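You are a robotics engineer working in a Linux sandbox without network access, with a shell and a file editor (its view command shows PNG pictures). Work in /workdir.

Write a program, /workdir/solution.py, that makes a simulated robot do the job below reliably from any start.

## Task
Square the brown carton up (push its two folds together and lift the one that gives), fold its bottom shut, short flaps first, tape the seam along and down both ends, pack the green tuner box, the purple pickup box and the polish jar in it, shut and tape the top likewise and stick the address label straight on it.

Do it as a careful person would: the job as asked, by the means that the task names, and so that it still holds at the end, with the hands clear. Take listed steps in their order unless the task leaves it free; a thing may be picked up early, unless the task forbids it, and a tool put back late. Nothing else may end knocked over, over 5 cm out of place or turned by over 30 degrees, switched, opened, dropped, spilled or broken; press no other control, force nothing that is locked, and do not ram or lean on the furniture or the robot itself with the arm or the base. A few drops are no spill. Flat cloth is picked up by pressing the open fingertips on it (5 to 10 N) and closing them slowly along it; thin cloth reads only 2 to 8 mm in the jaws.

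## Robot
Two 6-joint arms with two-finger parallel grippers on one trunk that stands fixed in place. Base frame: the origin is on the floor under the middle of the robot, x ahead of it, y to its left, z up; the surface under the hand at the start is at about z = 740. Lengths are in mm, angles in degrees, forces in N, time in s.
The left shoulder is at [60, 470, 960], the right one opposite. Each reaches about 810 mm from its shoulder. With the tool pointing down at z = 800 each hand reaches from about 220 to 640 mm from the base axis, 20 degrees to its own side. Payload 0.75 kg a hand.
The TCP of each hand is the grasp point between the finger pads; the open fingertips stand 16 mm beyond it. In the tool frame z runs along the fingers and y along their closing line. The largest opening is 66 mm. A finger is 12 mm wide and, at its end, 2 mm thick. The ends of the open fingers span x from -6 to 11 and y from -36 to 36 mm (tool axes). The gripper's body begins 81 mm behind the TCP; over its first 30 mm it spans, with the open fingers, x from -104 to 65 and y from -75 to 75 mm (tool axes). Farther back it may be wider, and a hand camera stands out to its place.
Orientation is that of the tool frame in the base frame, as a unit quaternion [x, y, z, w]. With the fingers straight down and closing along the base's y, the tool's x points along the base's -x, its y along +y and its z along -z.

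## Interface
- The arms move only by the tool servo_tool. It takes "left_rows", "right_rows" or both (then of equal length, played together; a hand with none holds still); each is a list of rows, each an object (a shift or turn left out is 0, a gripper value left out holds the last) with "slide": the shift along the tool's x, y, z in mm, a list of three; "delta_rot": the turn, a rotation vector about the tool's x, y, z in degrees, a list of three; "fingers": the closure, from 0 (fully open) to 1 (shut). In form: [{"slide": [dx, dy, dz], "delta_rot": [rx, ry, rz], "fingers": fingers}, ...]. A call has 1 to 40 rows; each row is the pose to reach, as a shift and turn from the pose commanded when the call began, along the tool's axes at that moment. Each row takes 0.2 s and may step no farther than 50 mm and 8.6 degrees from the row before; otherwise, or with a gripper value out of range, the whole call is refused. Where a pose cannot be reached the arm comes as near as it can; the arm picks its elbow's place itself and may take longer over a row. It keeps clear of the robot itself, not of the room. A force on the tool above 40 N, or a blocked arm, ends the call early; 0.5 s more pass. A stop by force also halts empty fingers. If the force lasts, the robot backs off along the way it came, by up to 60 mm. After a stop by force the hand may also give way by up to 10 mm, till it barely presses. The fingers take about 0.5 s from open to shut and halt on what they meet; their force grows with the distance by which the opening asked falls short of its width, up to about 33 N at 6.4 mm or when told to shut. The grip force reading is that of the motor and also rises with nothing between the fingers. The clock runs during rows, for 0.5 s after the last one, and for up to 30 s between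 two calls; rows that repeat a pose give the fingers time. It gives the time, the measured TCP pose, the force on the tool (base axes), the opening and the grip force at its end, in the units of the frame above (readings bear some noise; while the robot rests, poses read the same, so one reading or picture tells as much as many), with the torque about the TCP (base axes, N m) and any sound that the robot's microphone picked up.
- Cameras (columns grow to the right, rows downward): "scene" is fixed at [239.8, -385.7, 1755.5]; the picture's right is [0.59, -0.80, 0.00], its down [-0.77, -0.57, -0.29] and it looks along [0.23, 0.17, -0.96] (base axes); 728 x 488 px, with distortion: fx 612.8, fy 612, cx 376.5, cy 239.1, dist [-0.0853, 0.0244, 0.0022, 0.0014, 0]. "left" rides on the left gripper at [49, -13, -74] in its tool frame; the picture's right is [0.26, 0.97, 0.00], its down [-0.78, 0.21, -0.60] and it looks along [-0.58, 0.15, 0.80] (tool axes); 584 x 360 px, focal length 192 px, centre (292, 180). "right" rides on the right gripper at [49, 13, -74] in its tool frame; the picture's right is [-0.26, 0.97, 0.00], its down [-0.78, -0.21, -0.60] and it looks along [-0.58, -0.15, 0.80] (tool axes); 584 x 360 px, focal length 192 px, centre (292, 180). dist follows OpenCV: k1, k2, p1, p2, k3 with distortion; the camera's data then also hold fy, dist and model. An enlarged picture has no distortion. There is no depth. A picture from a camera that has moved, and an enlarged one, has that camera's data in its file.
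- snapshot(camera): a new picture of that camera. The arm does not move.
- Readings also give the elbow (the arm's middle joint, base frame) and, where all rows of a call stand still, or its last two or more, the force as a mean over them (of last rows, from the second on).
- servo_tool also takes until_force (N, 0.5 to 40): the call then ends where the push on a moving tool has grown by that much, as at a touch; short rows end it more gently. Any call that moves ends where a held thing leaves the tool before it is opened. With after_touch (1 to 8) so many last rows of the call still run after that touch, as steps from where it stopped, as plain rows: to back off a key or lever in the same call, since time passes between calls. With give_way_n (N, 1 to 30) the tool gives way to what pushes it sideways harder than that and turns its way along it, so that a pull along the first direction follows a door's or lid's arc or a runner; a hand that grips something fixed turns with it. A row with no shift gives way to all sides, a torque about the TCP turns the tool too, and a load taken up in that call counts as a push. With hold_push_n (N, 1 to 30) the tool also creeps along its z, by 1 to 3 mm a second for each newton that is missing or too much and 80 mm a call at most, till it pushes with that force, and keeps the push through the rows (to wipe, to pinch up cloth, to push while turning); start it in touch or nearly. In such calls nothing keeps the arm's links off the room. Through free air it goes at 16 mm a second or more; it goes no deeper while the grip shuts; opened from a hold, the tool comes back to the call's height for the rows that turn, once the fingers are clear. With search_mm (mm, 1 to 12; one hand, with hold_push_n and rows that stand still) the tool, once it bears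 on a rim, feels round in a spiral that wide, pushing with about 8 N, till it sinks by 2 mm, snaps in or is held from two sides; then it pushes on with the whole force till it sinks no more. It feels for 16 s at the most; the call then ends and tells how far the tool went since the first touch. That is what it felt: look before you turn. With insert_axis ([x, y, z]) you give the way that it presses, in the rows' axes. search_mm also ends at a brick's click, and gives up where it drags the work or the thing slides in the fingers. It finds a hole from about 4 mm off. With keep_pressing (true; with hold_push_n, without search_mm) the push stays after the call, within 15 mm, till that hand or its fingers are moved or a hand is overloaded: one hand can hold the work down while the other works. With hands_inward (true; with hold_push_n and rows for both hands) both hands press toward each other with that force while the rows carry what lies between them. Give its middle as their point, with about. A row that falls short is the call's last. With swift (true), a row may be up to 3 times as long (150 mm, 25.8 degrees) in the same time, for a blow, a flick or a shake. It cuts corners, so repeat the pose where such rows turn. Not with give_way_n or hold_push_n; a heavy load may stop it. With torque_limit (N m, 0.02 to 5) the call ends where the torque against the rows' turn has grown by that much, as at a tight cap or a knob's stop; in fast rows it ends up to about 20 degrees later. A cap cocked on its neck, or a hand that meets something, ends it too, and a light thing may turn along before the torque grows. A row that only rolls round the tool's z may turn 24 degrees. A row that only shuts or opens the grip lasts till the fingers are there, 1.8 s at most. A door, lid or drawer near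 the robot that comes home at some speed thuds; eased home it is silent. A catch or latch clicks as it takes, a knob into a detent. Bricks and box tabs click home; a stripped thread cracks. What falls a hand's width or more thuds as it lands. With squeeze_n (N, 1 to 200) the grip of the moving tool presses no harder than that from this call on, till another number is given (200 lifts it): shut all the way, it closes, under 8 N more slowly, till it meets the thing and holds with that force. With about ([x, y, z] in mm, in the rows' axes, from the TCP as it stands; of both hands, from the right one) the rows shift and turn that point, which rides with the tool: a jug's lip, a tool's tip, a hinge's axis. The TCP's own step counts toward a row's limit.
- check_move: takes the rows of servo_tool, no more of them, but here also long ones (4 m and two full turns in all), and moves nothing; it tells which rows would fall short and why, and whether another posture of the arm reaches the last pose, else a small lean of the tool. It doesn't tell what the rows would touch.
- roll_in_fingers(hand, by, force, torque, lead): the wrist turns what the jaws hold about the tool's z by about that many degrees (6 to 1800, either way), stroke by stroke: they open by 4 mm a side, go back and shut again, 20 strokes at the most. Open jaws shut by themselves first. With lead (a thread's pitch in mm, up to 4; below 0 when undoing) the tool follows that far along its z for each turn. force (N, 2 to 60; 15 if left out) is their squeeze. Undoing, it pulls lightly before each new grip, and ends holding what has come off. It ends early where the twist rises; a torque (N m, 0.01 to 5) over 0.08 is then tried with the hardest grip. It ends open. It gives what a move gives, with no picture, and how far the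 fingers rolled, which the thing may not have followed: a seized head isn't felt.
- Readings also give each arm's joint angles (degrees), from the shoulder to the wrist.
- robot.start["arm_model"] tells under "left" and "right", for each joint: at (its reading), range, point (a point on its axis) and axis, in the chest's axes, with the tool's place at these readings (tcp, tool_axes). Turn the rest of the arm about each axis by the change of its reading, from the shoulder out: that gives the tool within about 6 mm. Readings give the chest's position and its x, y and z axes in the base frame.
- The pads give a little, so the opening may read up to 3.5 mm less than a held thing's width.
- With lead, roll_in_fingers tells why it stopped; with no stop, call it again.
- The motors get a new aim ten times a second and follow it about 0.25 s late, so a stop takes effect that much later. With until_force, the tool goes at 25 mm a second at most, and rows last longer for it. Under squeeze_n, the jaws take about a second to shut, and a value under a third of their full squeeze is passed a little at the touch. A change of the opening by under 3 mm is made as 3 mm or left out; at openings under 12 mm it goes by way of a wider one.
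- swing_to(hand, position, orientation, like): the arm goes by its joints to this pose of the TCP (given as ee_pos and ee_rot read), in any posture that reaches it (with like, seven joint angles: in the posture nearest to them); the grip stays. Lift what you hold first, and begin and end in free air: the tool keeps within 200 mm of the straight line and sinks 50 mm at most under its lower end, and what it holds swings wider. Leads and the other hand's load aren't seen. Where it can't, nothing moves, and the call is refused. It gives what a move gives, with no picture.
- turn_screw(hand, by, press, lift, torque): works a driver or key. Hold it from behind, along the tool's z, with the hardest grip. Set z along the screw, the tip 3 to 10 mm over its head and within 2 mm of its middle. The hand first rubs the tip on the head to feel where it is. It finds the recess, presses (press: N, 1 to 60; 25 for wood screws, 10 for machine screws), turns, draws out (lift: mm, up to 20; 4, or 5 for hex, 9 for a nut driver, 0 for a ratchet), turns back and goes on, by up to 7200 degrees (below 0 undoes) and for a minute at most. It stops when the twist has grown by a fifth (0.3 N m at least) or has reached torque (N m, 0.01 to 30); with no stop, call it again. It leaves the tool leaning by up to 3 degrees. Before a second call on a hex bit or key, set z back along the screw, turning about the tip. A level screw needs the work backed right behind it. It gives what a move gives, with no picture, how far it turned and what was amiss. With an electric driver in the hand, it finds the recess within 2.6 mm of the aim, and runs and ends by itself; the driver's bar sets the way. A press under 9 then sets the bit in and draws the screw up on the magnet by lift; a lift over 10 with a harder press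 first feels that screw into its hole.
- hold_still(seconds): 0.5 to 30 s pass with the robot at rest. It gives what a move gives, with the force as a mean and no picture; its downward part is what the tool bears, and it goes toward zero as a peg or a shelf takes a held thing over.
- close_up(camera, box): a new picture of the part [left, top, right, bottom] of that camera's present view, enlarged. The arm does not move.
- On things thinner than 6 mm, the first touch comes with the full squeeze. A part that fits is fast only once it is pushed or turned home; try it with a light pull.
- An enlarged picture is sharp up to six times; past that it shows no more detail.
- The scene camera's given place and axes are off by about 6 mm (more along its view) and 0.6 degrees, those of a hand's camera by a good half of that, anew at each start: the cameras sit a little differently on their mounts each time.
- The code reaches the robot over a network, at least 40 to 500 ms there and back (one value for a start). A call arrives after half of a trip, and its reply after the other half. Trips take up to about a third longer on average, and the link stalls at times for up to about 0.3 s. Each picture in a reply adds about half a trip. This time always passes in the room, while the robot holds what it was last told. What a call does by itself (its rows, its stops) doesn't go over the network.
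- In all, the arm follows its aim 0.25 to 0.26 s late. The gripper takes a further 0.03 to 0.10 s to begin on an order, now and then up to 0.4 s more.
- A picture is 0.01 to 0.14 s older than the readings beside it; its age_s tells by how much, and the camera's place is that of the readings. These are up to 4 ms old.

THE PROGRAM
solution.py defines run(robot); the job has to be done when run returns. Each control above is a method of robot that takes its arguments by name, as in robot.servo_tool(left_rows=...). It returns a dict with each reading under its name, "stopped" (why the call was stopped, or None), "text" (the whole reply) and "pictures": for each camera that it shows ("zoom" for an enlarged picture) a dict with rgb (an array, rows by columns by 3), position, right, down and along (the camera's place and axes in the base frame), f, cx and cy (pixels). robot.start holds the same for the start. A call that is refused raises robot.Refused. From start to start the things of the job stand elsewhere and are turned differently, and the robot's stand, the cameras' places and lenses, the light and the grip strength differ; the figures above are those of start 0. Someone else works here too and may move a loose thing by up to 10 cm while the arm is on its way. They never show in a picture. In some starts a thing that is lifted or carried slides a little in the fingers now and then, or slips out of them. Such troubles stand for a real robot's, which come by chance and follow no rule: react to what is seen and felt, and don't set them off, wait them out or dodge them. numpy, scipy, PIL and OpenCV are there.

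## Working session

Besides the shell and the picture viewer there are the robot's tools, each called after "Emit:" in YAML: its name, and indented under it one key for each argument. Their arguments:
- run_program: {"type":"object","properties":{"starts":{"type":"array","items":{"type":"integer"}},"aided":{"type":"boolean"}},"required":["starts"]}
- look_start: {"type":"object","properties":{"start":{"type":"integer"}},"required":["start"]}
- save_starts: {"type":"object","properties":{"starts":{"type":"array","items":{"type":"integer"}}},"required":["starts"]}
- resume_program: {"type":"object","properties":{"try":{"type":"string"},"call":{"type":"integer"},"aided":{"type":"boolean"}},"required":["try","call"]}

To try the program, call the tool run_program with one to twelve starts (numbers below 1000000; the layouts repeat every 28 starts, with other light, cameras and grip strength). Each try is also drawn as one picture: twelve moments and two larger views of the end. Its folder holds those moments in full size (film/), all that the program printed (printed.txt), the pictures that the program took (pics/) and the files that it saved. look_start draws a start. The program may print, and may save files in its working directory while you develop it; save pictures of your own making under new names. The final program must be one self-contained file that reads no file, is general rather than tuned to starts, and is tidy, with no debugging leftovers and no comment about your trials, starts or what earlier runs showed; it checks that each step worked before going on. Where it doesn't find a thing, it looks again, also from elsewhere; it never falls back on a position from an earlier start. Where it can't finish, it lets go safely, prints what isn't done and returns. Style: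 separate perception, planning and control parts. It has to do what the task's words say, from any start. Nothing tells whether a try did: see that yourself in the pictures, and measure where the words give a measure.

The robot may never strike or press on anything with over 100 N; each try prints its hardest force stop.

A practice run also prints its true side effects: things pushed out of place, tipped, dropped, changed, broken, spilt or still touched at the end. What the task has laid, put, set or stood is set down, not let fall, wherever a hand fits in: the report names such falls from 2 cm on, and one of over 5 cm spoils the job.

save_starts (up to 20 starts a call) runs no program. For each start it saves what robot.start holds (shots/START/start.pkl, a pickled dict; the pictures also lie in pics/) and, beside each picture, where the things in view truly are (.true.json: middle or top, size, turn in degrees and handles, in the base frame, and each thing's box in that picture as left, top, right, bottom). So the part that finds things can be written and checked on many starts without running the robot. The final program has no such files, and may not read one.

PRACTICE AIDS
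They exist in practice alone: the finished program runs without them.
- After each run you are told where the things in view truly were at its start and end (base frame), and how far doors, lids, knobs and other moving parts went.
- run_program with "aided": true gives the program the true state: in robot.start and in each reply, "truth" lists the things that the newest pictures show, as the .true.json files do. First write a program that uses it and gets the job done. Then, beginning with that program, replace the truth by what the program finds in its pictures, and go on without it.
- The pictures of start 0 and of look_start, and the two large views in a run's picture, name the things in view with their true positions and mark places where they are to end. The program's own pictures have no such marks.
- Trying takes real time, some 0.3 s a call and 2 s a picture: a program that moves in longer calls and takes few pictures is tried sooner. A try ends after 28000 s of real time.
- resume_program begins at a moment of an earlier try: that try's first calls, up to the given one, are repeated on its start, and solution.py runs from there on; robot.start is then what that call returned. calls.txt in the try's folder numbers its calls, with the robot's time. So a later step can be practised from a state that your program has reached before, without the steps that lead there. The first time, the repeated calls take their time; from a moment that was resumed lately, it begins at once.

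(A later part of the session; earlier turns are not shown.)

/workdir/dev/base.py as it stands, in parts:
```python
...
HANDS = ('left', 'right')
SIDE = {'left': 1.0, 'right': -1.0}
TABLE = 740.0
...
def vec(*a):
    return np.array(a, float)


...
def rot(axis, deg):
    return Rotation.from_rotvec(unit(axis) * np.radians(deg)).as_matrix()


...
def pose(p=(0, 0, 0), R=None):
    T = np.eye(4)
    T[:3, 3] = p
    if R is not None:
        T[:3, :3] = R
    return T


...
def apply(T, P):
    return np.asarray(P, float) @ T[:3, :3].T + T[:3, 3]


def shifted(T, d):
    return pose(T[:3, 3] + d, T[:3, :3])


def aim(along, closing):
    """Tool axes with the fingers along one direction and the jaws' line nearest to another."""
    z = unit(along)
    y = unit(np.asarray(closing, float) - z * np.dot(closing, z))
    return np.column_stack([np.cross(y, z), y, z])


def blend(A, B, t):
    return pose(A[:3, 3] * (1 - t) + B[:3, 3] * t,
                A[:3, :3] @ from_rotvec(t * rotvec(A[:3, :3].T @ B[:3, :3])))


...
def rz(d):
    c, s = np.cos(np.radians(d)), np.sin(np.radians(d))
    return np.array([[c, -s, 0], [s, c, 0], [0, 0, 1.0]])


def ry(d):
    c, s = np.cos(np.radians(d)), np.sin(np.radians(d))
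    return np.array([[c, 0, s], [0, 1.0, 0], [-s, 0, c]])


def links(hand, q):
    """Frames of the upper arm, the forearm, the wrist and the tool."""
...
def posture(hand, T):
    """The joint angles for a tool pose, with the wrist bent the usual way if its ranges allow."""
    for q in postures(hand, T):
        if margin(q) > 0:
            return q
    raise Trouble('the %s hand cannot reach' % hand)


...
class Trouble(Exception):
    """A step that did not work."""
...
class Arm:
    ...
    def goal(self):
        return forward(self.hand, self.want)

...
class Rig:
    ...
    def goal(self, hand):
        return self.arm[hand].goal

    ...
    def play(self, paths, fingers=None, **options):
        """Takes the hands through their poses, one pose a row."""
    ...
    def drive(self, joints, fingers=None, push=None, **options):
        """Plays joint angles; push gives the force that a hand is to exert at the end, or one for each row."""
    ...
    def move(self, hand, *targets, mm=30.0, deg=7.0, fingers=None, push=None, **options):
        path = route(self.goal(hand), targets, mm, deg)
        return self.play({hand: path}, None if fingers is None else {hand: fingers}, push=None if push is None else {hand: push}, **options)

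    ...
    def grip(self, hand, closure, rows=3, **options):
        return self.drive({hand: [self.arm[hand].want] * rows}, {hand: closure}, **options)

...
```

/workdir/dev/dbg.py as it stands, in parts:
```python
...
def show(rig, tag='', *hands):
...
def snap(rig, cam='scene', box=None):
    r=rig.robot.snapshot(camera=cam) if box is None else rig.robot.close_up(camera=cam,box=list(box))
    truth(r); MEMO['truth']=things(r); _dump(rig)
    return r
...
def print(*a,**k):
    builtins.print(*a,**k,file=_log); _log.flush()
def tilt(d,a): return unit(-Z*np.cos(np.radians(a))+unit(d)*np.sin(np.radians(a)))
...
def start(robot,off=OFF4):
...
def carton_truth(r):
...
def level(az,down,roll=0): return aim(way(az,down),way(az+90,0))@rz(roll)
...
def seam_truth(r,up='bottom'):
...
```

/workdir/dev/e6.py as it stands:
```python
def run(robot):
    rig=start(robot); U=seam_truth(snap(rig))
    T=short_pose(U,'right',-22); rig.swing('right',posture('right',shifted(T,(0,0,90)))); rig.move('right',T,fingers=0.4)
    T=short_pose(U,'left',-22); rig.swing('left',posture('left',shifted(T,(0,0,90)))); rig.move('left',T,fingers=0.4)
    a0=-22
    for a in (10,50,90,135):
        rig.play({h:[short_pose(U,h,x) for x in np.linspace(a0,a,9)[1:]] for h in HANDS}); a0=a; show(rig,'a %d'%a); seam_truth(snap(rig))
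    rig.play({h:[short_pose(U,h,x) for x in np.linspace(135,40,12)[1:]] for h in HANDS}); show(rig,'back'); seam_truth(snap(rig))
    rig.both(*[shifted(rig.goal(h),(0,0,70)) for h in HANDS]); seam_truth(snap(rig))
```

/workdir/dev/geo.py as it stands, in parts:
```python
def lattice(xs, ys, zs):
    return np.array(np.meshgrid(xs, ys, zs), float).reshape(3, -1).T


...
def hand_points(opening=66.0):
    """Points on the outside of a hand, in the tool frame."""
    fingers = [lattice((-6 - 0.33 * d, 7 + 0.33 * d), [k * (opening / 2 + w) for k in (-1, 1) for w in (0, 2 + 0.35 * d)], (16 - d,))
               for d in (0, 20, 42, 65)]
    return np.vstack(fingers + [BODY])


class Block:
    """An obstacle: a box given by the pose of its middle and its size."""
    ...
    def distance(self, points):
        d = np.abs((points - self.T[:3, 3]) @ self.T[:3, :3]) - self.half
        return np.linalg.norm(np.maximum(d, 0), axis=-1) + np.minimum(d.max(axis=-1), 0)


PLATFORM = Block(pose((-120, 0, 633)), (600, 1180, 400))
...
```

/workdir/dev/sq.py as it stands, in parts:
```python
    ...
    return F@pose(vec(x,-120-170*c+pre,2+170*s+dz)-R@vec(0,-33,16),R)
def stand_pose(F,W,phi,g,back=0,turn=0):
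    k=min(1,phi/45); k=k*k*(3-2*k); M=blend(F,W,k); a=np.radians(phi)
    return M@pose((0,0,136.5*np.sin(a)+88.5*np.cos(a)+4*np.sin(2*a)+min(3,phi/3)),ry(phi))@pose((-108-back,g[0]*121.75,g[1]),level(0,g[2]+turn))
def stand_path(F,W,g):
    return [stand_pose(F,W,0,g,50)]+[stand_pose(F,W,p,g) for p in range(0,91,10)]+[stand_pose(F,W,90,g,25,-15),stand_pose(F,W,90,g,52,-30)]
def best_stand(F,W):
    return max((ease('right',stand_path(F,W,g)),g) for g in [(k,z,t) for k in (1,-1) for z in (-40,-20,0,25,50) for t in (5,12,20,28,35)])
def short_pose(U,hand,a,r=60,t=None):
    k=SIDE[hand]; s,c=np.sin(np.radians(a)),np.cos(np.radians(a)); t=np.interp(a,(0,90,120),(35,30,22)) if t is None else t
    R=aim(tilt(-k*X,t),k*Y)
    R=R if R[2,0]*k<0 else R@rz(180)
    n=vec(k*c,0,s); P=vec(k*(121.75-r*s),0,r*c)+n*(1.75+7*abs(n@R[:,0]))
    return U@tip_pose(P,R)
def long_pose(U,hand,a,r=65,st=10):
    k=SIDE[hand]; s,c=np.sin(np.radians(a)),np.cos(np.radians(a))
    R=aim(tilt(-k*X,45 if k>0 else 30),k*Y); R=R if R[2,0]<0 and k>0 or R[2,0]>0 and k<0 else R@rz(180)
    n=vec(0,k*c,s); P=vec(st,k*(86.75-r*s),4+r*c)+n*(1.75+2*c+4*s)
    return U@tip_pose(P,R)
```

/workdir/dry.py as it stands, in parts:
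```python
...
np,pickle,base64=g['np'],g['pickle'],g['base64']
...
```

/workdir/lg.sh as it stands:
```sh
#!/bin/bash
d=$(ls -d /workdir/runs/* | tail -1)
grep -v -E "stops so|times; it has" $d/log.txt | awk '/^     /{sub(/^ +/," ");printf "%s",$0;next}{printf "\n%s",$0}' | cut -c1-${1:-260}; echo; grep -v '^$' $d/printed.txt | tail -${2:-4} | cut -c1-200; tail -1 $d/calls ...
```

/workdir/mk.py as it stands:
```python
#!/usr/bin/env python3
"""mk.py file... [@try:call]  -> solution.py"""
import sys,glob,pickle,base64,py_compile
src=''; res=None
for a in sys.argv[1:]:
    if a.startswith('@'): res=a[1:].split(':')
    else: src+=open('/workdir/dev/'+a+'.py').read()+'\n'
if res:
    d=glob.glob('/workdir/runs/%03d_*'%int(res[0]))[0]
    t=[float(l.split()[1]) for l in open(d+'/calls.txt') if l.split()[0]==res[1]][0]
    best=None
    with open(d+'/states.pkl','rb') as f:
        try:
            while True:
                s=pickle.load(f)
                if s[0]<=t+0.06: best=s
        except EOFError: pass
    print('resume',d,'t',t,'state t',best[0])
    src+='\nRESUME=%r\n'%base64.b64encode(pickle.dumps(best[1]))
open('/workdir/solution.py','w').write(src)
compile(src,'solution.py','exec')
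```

```bash
cd /workdir; cat >> dev/geo.py <<'E'


TOP = Block(pose((600, 0, TABLE - 100)), (900, 2400, 200))
FOREARM = lattice((-30, 30), (-30, 30), (0, 75, 150, 225, 290))


def arm_blocks(hand, q):
    upper, fore, _, tool = links(hand, q)
    return [Block(upper @ pose((15, 0, 150)), (110, 80, 380)), Block(fore @ pose((0, 0, 150)), (70, 75, 340)),
            Block(tool @ pose((-19, 0, -105)), (172, 50, 75)), Block(tool @ pose((0, 0, -85)), (52, 152, 30)),
            Block(tool @ pose((0, 0, -28)), (44, 100, 88)), Block(tool @ pose((0, 0, -165)), (66, 60, 130))]


def carton_block(U, height=89.0):
    """The standing carton, from the frame on its upper hinges, with the flaps that high over them."""
    tall = U[2, 3] + height - TABLE
    return Block(U @ pose((0, 0, height - tall / 2)), (250, 180, tall))


def way_round(hand, qa, qb, blocks, room=25.0, held=None):
    """Joint angles that take an arm from qa to qb clear of the obstacles."""
    points = hand_points() if held is None else np.vstack([hand_points(), held])
    blocks = blocks + [TOP, PLATFORM, Block(pose((60, 470 * SIDE[hand], 900)), (150, 150, 180))]

    def free(q):
        _, fore, _, tool = links(hand, q)
        P = np.vstack([apply(tool, points), apply(fore, FOREARM)])
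        return np.array([b.distance(P).min() for b in blocks]), tool[:3, 3]

    (ca, pa), (cb, pb) = free(qa), free(qb)

    def steps(a, b):
        n = int(np.ceil(np.max(np.abs(b - a) / (3, 3, 4, 6, 6, 6)))) + 1
        return np.linspace(a, b, n + 1)[1:]

    def passable(a, b):
        qs = steps(a, b)
        for q in qs[np.argsort(np.arange(len(qs)) % 4, kind='stable')]:
            c, p = free(q)
            need = np.minimum(room, np.minimum(ca + 0.15 * np.linalg.norm(p - pa), cb + 0.15 * np.linalg.norm(p - pb)) - 3)
            if (c < need).any():
                return False
        return True

    def length(qs):
        return np.linalg.norm(np.diff(qs, axis=0) * (1, 1, 1, 0.6, 0.6, 0.4), axis=1).sum()

    if passable(qa, qb):
        return list(steps(qa, qb))
    rng = np.random.default_rng(0)
    low, high = vec(-25, -45, 20, -150, 8, -172), vec(115, 68, 150, 150, 122, 172)
    for spread in (0.5, 1.0, 1.6):
        near = [[q] + [v for v in (np.clip(q + spread * rng.normal((0, -14, 0, 0, -8, 0), (16, 14, 14, 14, 22, 14)), low, high)
                                   for _ in range(30)) if passable(q, v)] for q in (qa, qb)]
        for way in sorted(([qa, a, b, qb] for a in near[0] for b in near[1]), key=length)[:150]:
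            if passable(way[1], way[2]):
                return [q for a, b in zip(way, way[1:]) if a is not b for q in steps(a, b)]
    raise Trouble('the %s arm finds no way round' % hand)


def travel(rig, hand, T, blocks, fingers=None, held=None):
    other = HANDS[hand == 'left']
    way = way_round(hand, rig.arm[hand].want, posture(hand, T), blocks + arm_blocks(other, rig.arm[other].q), held=held)
    return rig.drive({hand: way}, None if fingers is None else {hand: fingers})
E
python3 - <<'E'
s=open('/workdir/dev/sq.py').read()
s=s.replace("t=np.interp(a,(0,90,120),(35,30,22)) if t is None else t","t=(np.interp(a,(0,90,120),(35,30,22)) if k>0 else 15) if t is None else t")
s+='''
FIX4=[Block(pose((576,125,777)),(120,118,75)),Block(pose((516,125,815)),(46,76,4)),Block(pose((760,-200,870)),(200,420,260)),Block(pose((470,-535,769)),(330,130,58))]
'''
open('/workdir/dev/sq.py','w').write(s)
s=open('/workdir/dev/e6.py').read()
a=s.index("    T=short_pose(U,'right'"); b=s.index("    a0=-22")
s=s[:a]+'''    for h in ('right','left'): travel(rig,h,short_pose(U,h,-25),FIX4+[carton_block(U)],0.4); show(rig,'there',h)
'''+s[b:].replace('a0=-22','a0=-25').replace("(0,0,70)) for","(0,0,40)) for")
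open('/workdir/dev/e6.py','w').write(s)
E
./mk.py base geo dbg sq e6 @31:84 && time ./dry.py | tail -8
```

```text
resume /workdir/runs/031_start4 t 126.1 state t 126.1
dry ok
real	0m0.753s
user	0m0.851s
sys	0m0.037s
```

Emit:
resume_program:
  try: "031_start4"
  call: 84
  aided: true

```text
start 4: the program ran to its end; ended at 155 s after 15 calls; force stops 0; side effects: parts carton back bottom is still touched; parts carton left bottom is still touched; picture: runs/033_start4/film.png
truly, at the start (base frame, mm): brown carton middle [445.0, -115.0, 742.0], turned -90.0 degrees; green tuner box middle [444.0, 108.0, 757.0], turned 102.0 degrees; brown carton inside top [400.0, -115.0, 828.0], turned -90.0 degrees; purple pickup box middle [332.0, 126.0, 759.0], turned 155.0 degrees; polish jar middle [353.0, 249.0, 761.0], turned -56.0 degrees; address label middle [516.0, 125.0, 815.0], turned -90.0 degrees; label feeder middle [576.0, 125.0, 777.0], turned -90.0 degrees; brown carton left bottom flap middle [355.0, -80.0, 749.0], turned to 0.0 degrees (shut 90.0, open 0.0); brown carton front bottom flap middle [351.0, -115.0, 742.0], turned to 0.0 degrees (shut 90.0, open 0.0); brown carton back bottom flap middle [351.0, -285.0, 752.0], turned to 0.0 degrees (shut 90.0, open 0.0); brown carton left wall middle [445.0, -80.0, 749.0], turned to 2.0 degrees (shut 90.0, open 0.0); brown carton back wall middle [445.0, -285.0, 752.0], turned to 178.0 degrees (shut 90.0, open 0.0); brown carton right bottom flap middle [355.0, -320.0, 745.0], turned to -0.0 degrees (shut 90.0, open 0.0); brown carton right wall middle [445.0, -320.0, 745.0], turned to 2.0 degrees (shut 90.0, open 0.0); brown carton left top flap middle [535.0, -80.0, 749.0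], turned to 0.0 degrees (shut 90.0, open 0.0); brown carton front top flap middle [539.0, -115.0, 742.0], turned to 0.0 degrees (shut 90.0, open 0.0)
truly, at the end (base frame, mm): brown carton middle [376.0, -223.0, 886.0], turned 18.0 degrees; green tuner box middle [441.0, 341.0, 757.0], turned 103.0 degrees; purple pickup box middle [333.0, 351.0, 759.0], turned 156.0 degrees; polish jar middle [353.0, 249.0, 761.0], turned -56.0 degrees; brown carton front bottom flap middle [388.0, -232.0, 979.0], turned to 0.3 degrees (shut 90.0, open 0.0); brown carton back bottom flap middle [444.0, -68.0, 987.0], turned to -1.0 degrees (shut 90.0, open 0.0); brown carton left bottom flap middle [302.0, -187.0, 991.0], turned to 1.2 degrees (shut 90.0, open 0.0); brown carton right bottom flap middle [530.0, -112.0, 967.0], turned to 1.3 degrees (shut 90.0, open 0.0); brown carton back wall middle [431.0, -59.0, 895.0], turned to 127.5 degrees (shut 90.0, open 0.0); brown carton left wall middle [289.0, -178.0, 903.0], turned to 52.5 degrees (shut 90.0, open 0.0); brown carton right wall middle [519.0, -103.0, 878.0], turned to 52.5 degrees (shut 90.0, open 0.0); brown carton left top flap middle [276.0, -169.0, 814.0], turned to 0.0 degrees (shut 90.0, open 0.0); brown carton back top flap middle [419.0, -50.0, 802.0], turned to 0.1 degrees (shut 90.0, open 0.0); brown carton front top flap middle [363.0, -213.0, 794.0], turned to 0.9 degrees (shut 90.0, open 0.0); brown carton right top flap middle [507.0, -95.0, 790.0], turned to -1.3 degrees (shut 90.0, open 0.0); leaflet middle [784.0, -200.0, 873.0], turned -90.0 degrees
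truly, parts that move: brown carton left bottom flap turns from 90 (shut) to 0 (open) degrees: 0 at the start, -1.4 to 2.8 on the way, 1.2 at the end; brown carton front bottom flap turns from 90 (shut) to 0 (open) degrees: 0 at the start, -1.1 to 0.3 on the way, 0.3 at the end; brown carton back bottom flap turns from 90 (shut) to 0 (open) degrees: 0 at the start, -1.1 to 0 on the way, -1 at the end; brown carton left wall turns from 90 (shut) to 0 (open) degrees: 2 at the start, 2 to 77 on the way, 52.5 at the end; brown carton back wall turns from 90 (shut) to 0 (open) degrees: 178 at the start, 103 to 178 on the way, 127.5 at the end; brown carton right bottom flap turns from 90 (shut) to 0 (open) degrees: -0 at the start, -0 to 3.1 on the way, 1.3 at the end; brown carton right wall turns from 90 (shut) to 0 (open) degrees: 2 at the start, 2 to 77 on the way, 52.5 at the end; brown carton left top flap turns from 90 (shut) to 0 (open) degrees: 0 at the start, 0 to 0 on the way, 0 at the end
```

```bash
cd /workdir; ./lg.sh 260 0 | sed 's/gun [^;]*;//'
```

```text
 ~ C 341,-205,876 y-49.0 t90; wall 77; Blrfb -1,0,0,0 seam 418,-164,923 yaw 40
[there] t=132 | R 517,-283,976 lag 1,1,-2 rot 0,0,0 F -19,-5,-5 w 40
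[there] t=139 | L 317,-44,976 lag 1,-2,-2 rot 0,0,0 F -5,10,-3 w 40
[a 10] t=142 | L 340,-73,983 lag 2,-1,0 rot 0,0,0 F -8,15,-4 w 40 | R 496,-257,982 lag -1,2,1 rot 0,0,0 F 23,5,5 w 40 ~ C 345,-219,876 y-37.0 t90; wall 77; Blrfb 2,3,0,0; Tlrfb 0,0,1,0 seam 411,-163,923 yaw 52
[a 50] t=144 | L 366,-105,966 lag 2,0,-3 rot 0,0,0 F -10,18,-3 w 40 | R 469,-226,965 lag 0,2,1 rot 0,0,0 F 20,7,3 w 40 ~ C 342,-229,876 y3.0 t90; wall 40; Blrfb 2,3,-1,-1 seam 404,-168,923 yaw -87
[a 90] t=147 | L 376,-119,939 lag 2,1,-10 rot 1,0,0 F -1,2,4 w 40 | R 459,-213,929 lag -1,2,-2 rot 0,0,0 F 2,0,4 w 40 ~ C 347,-222,876 y13.0 t90; wall 29; Blrfb 1,2,-1,-1 seam 408,-163,923 yaw -78
[a 135] t=149 | L 375,-111,926 lag -4,3,-39 rot 4,2,0 F 9,-13,13 w 40 | R 464,-208,917 lag 3,-12,-31 rot -3,2,-2 F 1,3,37 w 38 ~ C 353,-220,876 y15.0 t90; wall 31; Blrfb 1,1,-1,-1; Tlrfb 0,-2,-1,5 seam 411,-156,923 yaw -75
[back] t=153 | L 361,-99,971 lag 2,1,0 rot 0,0,0 F 9,-19,3 w 40 | R 472,-231,973 lag 2,1,0 rot 0,0,0 F -18,-6,-6 w 40 ~ C 370,-221,883 y17.0 t82; wall 47; Blrfb 1,1,0,-1 seam 411,-148,923 yaw -73 ~ C 376,-223,886 y18.0 t82; wall 52; Blrfb 1,1,0,-1 seam 410,-14

99 154.4 s snapshot
```

```bash
cd /workdir; python3 - <<'E'
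s=open('/workdir/dev/sq.py').read()
a=s.index('def stand_pose'); b=s.index('def stand_path')
s=s[:a]+'''def stand_pose(F,W,phi,g,back=0,turn=0):
    k=min(1,phi/60); k=k*k*(3-2*k); M=blend(F,W,k); a=np.radians(max(phi,60))
    roll=k*(88.5*np.sin(a)-136.5*np.cos(a)-88.5); a=np.radians(phi)
    return M@pose((roll,0,136.5*np.sin(a)+88.5*np.cos(a)+2*np.sin(2*a)+min(2,phi/3)),ry(phi))@pose((-108-back,g[0]*121.75,g[1]),level(0,g[2]+turn))
'''+s[b:]
a=s.index('def short_pose'); b=s.index('def long_pose')
s=s[:a]+'''def short_pose(U,k,a,r,t=25,side=-22):
    s,c=np.sin(np.radians(a)),np.cos(np.radians(a)); R=aim(tilt(-Y,t),X)@rot(X,0)
    R=rot(Y,k*np.interp(a,(0,60),(8,0)))@R
    P=vec(k*(121.75-r*s),side,r*c)+vec(k*c,0,s)*(1.75+2.5*s)
    return U@pose(P-R@vec(0,k*33,16),R)
def spiral(a): return np.interp(a,(-15,0,45,70,135),(76,76,52,48,48))
'''+s[b:]
open('/workdir/dev/sq.py','w').write(s)
E
cat > dev/e6.py <<'E'
def run(robot):
    rig=start(robot); C=carton_truth(snap(rig))
    F=pose((*C[:2,3],740),rz(np.degrees(np.arctan2(C[1,2],C[0,2])))); W=pose((400,-180,740),rz(28))
    e,g=best_stand(F,W); print(e,g); P=stand_path(F,W,g); T=P[0]
    travel(rig,'right',T,FIX4+[Block(F@pose((0,0,88)),(273,250,177))],0.3); rig.move('right',P[1],mm=12); rig.grip('right',1); show(rig,'gripped','right')
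    for a in (0,60):
        rig.play({'right':[stand_pose(F,W,p,g) for p in np.arange(a+2.5,min(a+61,91),2.5)]}); show(rig,'phi','right'); carton_truth(snap(rig))
    rig.grip('right',0.3); rig.move('right',*P[-2:],mm=12); show(rig,'off','right')
    for k in (-1,1):
        U=seam_truth(snap(rig)) if not hasattr(robot,'pics') else W@pose((0,0,183),rz(90))
        travel(rig,'right',short_pose(U,k,-15,98),FIX4+[carton_block(U)],0); rig.move('right',short_pose(U,k,-15,76),mm=10)
        a0=-15
        for a in (20,50,90,135):
            rig.play({'right':[short_pose(U,k,x,spiral(x)) for x in np.linspace(a0,a,9)[1:]]}); a0=a; show(rig,'a %d'%a,'right'); seam_truth(snap(rig))
        rig.play({'right':[short_pose(U,k,x,50) for x in np.linspace(135,70,8)[1:]]}); rig.move('right',shifted(rig.goal('right'),(0,0,85)))
    seam_truth(snap(rig))
E
awk '$2>102 && $2<107' runs/031_start4/calls.txt | cut -c1-30;  ./mk.py base geo dbg sq e6 @31:71 && ./dry.py | tail -8
```

```text
71 104.1 s servo_tool
72 104.3 s snapshot
resume /workdir/runs/031_start4 t 104.1 state t 104.1
  File "/workdir/./dry.py", line 31, in <module>
    try: g['run'](Mock()); print('dry ok')
         ~~~~~~~~^^^^^^^^
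  File "<string>", line 622, in run
  File "<string>", line 469, in travel
  File "<string>", line 464, in way_round
sol.Trouble: the right arm finds no way round
```

```bash
cd /workdir; ls; wc -l dev/*.py; cat dev/base.py
```

```text
__pycache__
dev
dry.py
lg.sh
mk.py
mk.sh
pics
runs
shots
sim.sh
solution.py
start0
tmp
  357 dev/base.py
  253 dev/base_old.py
   26 dev/bird.py
   27 dev/camerr.py
  104 dev/dbg.py
   18 dev/e1.py
    6 dev/e2.py
   11 dev/e3.py
   12 dev/e4.py
   35 dev/e5.py
   16 dev/e6.py
   48 dev/fitcam.py
   27 dev/fitcam2.py
   32 dev/fitj.py
   30 dev/fitj2.py
  112 dev/geo.py
    8 dev/gun0.py
   23 dev/gungeo.py
   16 dev/lay.py
   19 dev/mont.py
   10 dev/plat.py
   40 dev/sq.py
   13 dev/viewcal.py
 1243 total
import re

import numpy as np
import cv2
from scipy.optimize import least_squares
from scipy.spatial.transform import Rotation

HANDS = ('left', 'right')
SIDE = {'left': 1.0, 'right': -1.0}
TABLE = 740.0
X, Y, Z = np.eye(3)


def vec(*a):
    return np.array(a, float)


def unit(v):
    v = np.asarray(v, float)
    return v / np.linalg.norm(v)


def rot(axis, deg):
    return Rotation.from_rotvec(unit(axis) * np.radians(deg)).as_matrix()


def rotvec(R):
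    return np.degrees(Rotation.from_matrix(R).as_rotvec())


def from_rotvec(v):
    return Rotation.from_rotvec(np.radians(v)).as_matrix()


def pose(p=(0, 0, 0), R=None):
    T = np.eye(4)
    T[:3, 3] = p
    if R is not None:
        T[:3, :3] = R
    return T


def inv(T):
    return pose(-T[:3, :3].T @ T[:3, 3], T[:3, :3].T)


def apply(T, P):
    return np.asarray(P, float) @ T[:3, :3].T + T[:3, 3]


def shifted(T, d):
    return pose(T[:3, 3] + d, T[:3, :3])


def aim(along, closing):
    """Tool axes with the fingers along one direction and the jaws' line nearest to another."""
    z = unit(along)
    y = unit(np.asarray(closing, float) - z * np.dot(closing, z))
    return np.column_stack([np.cross(y, z), y, z])


def blend(A, B, t):
    return pose(A[:3, 3] * (1 - t) + B[:3, 3] * t,
                A[:3, :3] @ from_rotvec(t * rotvec(A[:3, :3].T @ B[:3, :3])))


def gap(A, B):
    return np.linalg.norm(A[:3, 3] - B[:3, 3]), np.linalg.norm(rotvec(A[:3, :3].T @ B[:3, :3]))


LOW = vec(-175, -104, 2, -175, -105, -175)
HIGH = vec(175, 70, 178, 175, 126, 175)
UPPER, FORE, HAND = vec(60, 0, 300), 300.0, 200.0


def rz(d):
    c, s = np.cos(np.radians(d)), np.sin(np.radians(d))
    return np.array([[c, -s, 0], [s, c, 0], [0, 0, 1.0]])


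def ry(d):
    c, s = np.cos(np.radians(d)), np.sin(np.radians(d))
    return np.array([[c, 0, s], [0, 1.0, 0], [-s, 0, c]])


def links(hand, q):
    """Frames of the upper arm, the forearm, the wrist and the tool."""
    s = SIDE[hand]
    base = rz(-s * q[0])
    upper = pose((60, 470 * s, 960), base @ ry(q[1]))
    fore = pose(apply(upper, UPPER), base @ ry(q[1] + q[2]))
    wrist = pose(apply(fore, (0, 0, FORE)), fore[:3, :3] @ rz(-s * q[3]) @ ry(q[4]))
    tool = pose(apply(wrist, (0, 0, HAND)), wrist[:3, :3] @ rz(-s * q[5]))
    return upper, fore, wrist, tool


def forward(hand, q):
    return links(hand, q)[3]


def postures(hand, T):
    """Joint angles that give a tool pose, whether within the joints' ranges or not."""
    s = SIDE[hand]
    w = T[:3, 3] - HAND * T[:3, 2] - (60, 470 * s, 960)
    q1 = -s * np.degrees(np.arctan2(w[1], w[0]))
    r, a = np.hypot(w[0], w[1]), np.linalg.norm(UPPER)
    d = np.hypot(r, w[2])
    c = (d * d - a * a - FORE * FORE) / (2 * a * FORE)
    if abs(c) > 1:
        return []
    bend = np.arccos(c)
    lean = np.arctan2(r, w[2]) - np.arctan2(FORE * np.sin(bend), a + FORE * np.cos(bend))
    crank = np.arctan2(UPPER[0], UPPER[2])
    q2, q3 = np.degrees(lean - crank), np.degrees(bend + crank)
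    M = (rz(-s * q1) @ ry(q2 + q3)).T @ T[:3, :3]
    out = []
    for k in (1, -1):
        q5 = k * np.degrees(np.arccos(np.clip(M[2, 2], -1, 1)))
        q4 = np.degrees(np.arctan2(k * M[1, 2], k * M[0, 2]))
        q6 = np.degrees(np.arctan2(k * M[2, 1], -k * M[2, 0]))
        out.append(vec(q1, q2, q3, -s * q4, q5, -s * q6))
    return out


def margin(q):
    return float(np.min(np.minimum(q - LOW, HIGH - q)))


def posture(hand, T):
    """The joint angles for a tool pose, with the wrist bent the usual way if its ranges allow."""
    for q in postures(hand, T):
        if margin(q) > 0:
            return q
    raise Trouble('the %s hand cannot reach' % hand)


def line(A, B, mm=30.0, deg=7.0):
    d, a = gap(A, B)
    n = max(1, int(np.ceil(max(d / mm, a / deg))))
    return [blend(A, B, (i + 1) / n) for i in range(n)]


class Trouble(Exception):
    """A step that did not work."""


def follow(hand, path, q):
    """The joint angles along a path for an arm that begins at q; None where it is out of reach."""
    out = []
    for T in path:
        qs = postures(hand, T)
        if not qs:
            return None
        q = min(qs, key=lambda c: np.abs(c - q)[3:].sum())
        out.append(q)
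    return np.array(out)


STIFFNESS = vec(2.5, 5.0, 4.0, 1.0, 1.5, 0.5)


def torques(hand, q, loads):
    """Joint torques in N m from forces, each given as (link, point in the link's frame, force)."""
    frames, s = links(hand, q), SIDE[hand]
    upper, fore, wrist, tool = frames
    axes = np.array([-s * Z, upper[:3, 1], upper[:3, 1], -s * fore[:3, 2], wrist[:3, 1], -s * tool[:3, 2]])
    points = np.array([F[:3, 3] for F in (upper, upper, fore, wrist, wrist, tool)])
    total = np.zeros(6)
    for link, point, force in loads:
        n = (2, 4, 5, 6)[link]
        total[:n] += (axes * np.cross(apply(frames[link], point) - points, force)).sum(1)[:n] / 1000
    return total


WEIGHTS = [(0, (20, 0, 205), -7.75 * Z), (1, (0, 0, 186), -7.16 * Z), (2, (0, 0, 46), -1.13 * Z), (3, (-5, 0, -90), -5.89 * Z)]


def refined(hand, q, position):
    """Joint readings, made to agree with the finer reading of the hand's position."""
    p = forward(hand, q)[:3, 3]
    J = np.column_stack([(forward(hand, q + 0.1 * e)[:3, 3] - p) / 0.1 for e in np.eye(6)])
    return q + J.T @ np.linalg.solve(J @ J.T + np.eye(3), np.asarray(position, float) - p)


class Arm:
    """One arm: where it truly is, where it is wanted, and the order that makes up for offsets, sag and friction."""

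    def __init__(self, hand):
        self.hand = hand
        self.offset = np.zeros(6)
        self.bias = np.zeros(6)
        self.drag = np.zeros(6)
        self.push, self.point, self.load = np.zeros(3), vec(0, 0, 16), []
        self.read = self.want = self.sent = None

    @property
    def q(self):
        return self.read + self.offset

    @property
    def at(self):
        return forward(self.hand, self.q)

    @property
    def goal(self):
        return forward(self.hand, self.want)

    @property
    def lag(self):
        return self.goal[:3, 3] - self.at[:3, 3]

    def stay(self):
        self.want, self.sent, self.drag, self.push = self.q, forward(self.hand, self.read), np.zeros(6), np.zeros(3)

    def order(self, q, drag, push):
        weight = torques(self.hand, q, WEIGHTS)
        sag = vec(0, 0.17, -0.1, 0, 0, 0) - vec(0, 0.25, 0, 0.79, 1.0, 0) * weight
        friction = vec(0.2, 0.56 + 0.07 * abs(weight[1]), 0.4, 0.23, 0.24, 0.2)
        effort = torques(self.hand, q, [(3, self.point, push)] + self.load) / STIFFNESS
        return np.clip(q - self.offset + sag + effort + self.bias + drag * friction, LOW + 0.3, HIGH - 0.3)

    def orders(self, qs, pushes):
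        want, drag, out = self.want, self.drag, []
        for q, push in zip(qs, pushes):
            drag = np.clip(drag + (q - want) / 0.25, -1, 1)
            want = q
            out.append((want, drag, push, forward(self.hand, self.order(q, drag, push))))
        return out


class Rig:
    """The two arms, driven by true poses."""

    def __init__(self, robot):
        self.robot = robot
        self.arm = {h: Arm(h) for h in HANDS}
        self.take(robot.start)
        for arm in self.arm.values():
            arm.stay()

    def take(self, reply):
        self.reply = reply
        for h, arm in self.arm.items():
            arm.read = refined(h, np.delete(np.array(reply[h + '_joint angles'], float), 2), reply[h + '_ee_pos'])
            arm.force = np.array(reply.get(h + '_mean force', reply[h + '_force']), float)
            arm.width = reply[h + '_grip_width']
        return reply

    def goal(self, hand):
        return self.arm[hand].goal

    def at(self, hand):
        return self.arm[hand].at

    def play(self, paths, fingers=None, **options):
        """Takes the hands through their poses, one pose a row."""
        joints = {}
        for h, path in paths.items():
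            qs = follow(h, path, self.arm[h].want)
            if qs is None or min(margin(q) for q in qs) < 0 or np.abs(np.diff(np.vstack([self.arm[h].want, qs]), axis=0)).max() > 90:
                print('unreachable', h, None if qs is None else np.vstack([self.arm[h].want, qs]).round().astype(int))
                raise Trouble('the %s hand cannot reach' % h)
            joints[h] = list(qs)
        return self.drive(joints, fingers, **options)

    def drive(self, joints, fingers=None, push=None, **options):
        """Plays joint angles; push gives the force that a hand is to exert at the end, or one for each row."""
        n, plan = max(len(qs) for qs in joints.values()), {}
        for h, qs in joints.items():
            arm = self.arm[h]
            forces = np.asarray((push or {}).get(h, arm.push), float)
            forces = np.linspace(arm.push, forces, n + 1)[1:] if forces.ndim == 1 else forces
            plan[h] = arm.orders(qs + qs[-1:] * (n - len(qs)), forces)
        steps, last = [], {h: self.arm[h].sent for h in plan}
        for i in range(n):
            k = max(len(line(last[h], plan[h][i][3], 48.0, 8.3)) for h in plan)
            steps += [{h: (*plan[h][i][:3], blend(last[h], plan[h][i][3], (j + 1) / k)) for h in plan} for j in range(k)]
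            last = {h: plan[h][i][3] for h in plan}
        for first in range(0, len(steps), 40):
            part, rows = steps[first:first + 40], {}
            for h in plan:
                moves = [inv(self.arm[h].sent) @ step[h][3] for step in part]
                grip = {'fingers': float(fingers[h])} if fingers and h in fingers else {}
                rows[h + '_rows'] = [{'slide': D[:3, 3].tolist(), 'delta_rot': rotvec(D[:3, :3]).tolist(), **grip} for D in moves]
            reply = self.take(self.robot.servo_tool(**rows, **options))
            stop = reply['stopped']
            row = re.search(r'row (\d+)', stop or '')
            for h in plan:
                arm = self.arm[h]
                arm.want, arm.drag, arm.push, arm.sent = part[min(int(row.group(1)), len(part)) - 1 if row else -1][h]
                if stop and (len(plan) == 1 or h in stop or not row):
                    arm.stay()
            if stop:
                break
        return reply

    def move(self, hand, *targets, mm=30.0, deg=7.0, fingers=None, push=None, **options):
        path = route(self.goal(hand), targets, mm, deg)
        return self.play({hand: path}, None if fingers is None else {hand: fingers}, push=None if push is None else {hand: push}, **options)

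    def touch(self, hand, way, distance, give=4.0, step=3.0):
        """Steps on from free air till the hand stays behind by give; tells whether it met something."""
        arm, way = self.arm[hand], unit(way)
        least = np.inf
        for _ in range(int(np.ceil(distance / step))):
            self.move(hand, shifted(arm.goal, step * way))
            least = min(least, arm.lag @ way)
            if self.reply['stopped'] or arm.lag @ way > least + give:
                return True
        return False

    def both(self, L, R, mm=30.0, deg=7.0, fingers=None, **options):
        ends = {'left': L, 'right': R}
        n = max(len(line(self.goal(h), T, mm, deg)) for h, T in ends.items())
        return self.play({h: [blend(self.goal(h), T, (i + 1) / n) for i in range(n)] for h, T in ends.items()}, fingers, **options)

    def grip(self, hand, closure, rows=3, **options):
        return self.drive({hand: [self.arm[hand].want] * rows}, {hand: closure}, **options)

    def swing(self, hand, q):
        arm = self.arm[hand]
        drag = np.clip((q - arm.q) / 0.25, -1, 1)
        order = arm.order(q, drag, np.zeros(3))
        T = forward(hand, order)
        reply = self.take(self.robot.swing_to(hand=hand, position=T[:3, 3].tolist(), like=np.insert(order, 2, 0.0).tolist(),
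                                              orientation=Rotation.from_matrix(T[:3, :3]).as_quat().tolist()))
        arm.want, arm.drag, arm.push, arm.sent = q, drag, np.zeros(3), T
        if reply['stopped']:
            arm.stay()
        return reply

    def trim(self, hand):
        """In free air: takes what the arm still lags, as under a load, into its later orders."""
        arm = self.arm[hand]
        arm.bias = np.clip(arm.bias + arm.want - arm.q, -6, 6)


def route(A, targets, mm=30.0, deg=7.0):
    path = []
    for B in targets:
        path += line(A, B, mm, deg)
        A = B
    return path


def tip_pose(P, R):
    """The tool pose that has the fingertips' middle at P."""
    return pose(np.asarray(P, float) - 16.0 * R[:, 2], R)


def joint_line(hand, qa, qb, deg=5.0):
    n = max(1, int(np.ceil(np.abs(qb - qa).max() / deg)))
    while True:
        path = [forward(hand, qa + (qb - qa) * i / n) for i in range(n + 1)]
        if all(d < 45 and a < 8 for d, a in (gap(A, B) for A, B in zip(path, path[1:]))):
            return path[1:]
        n += 1
```

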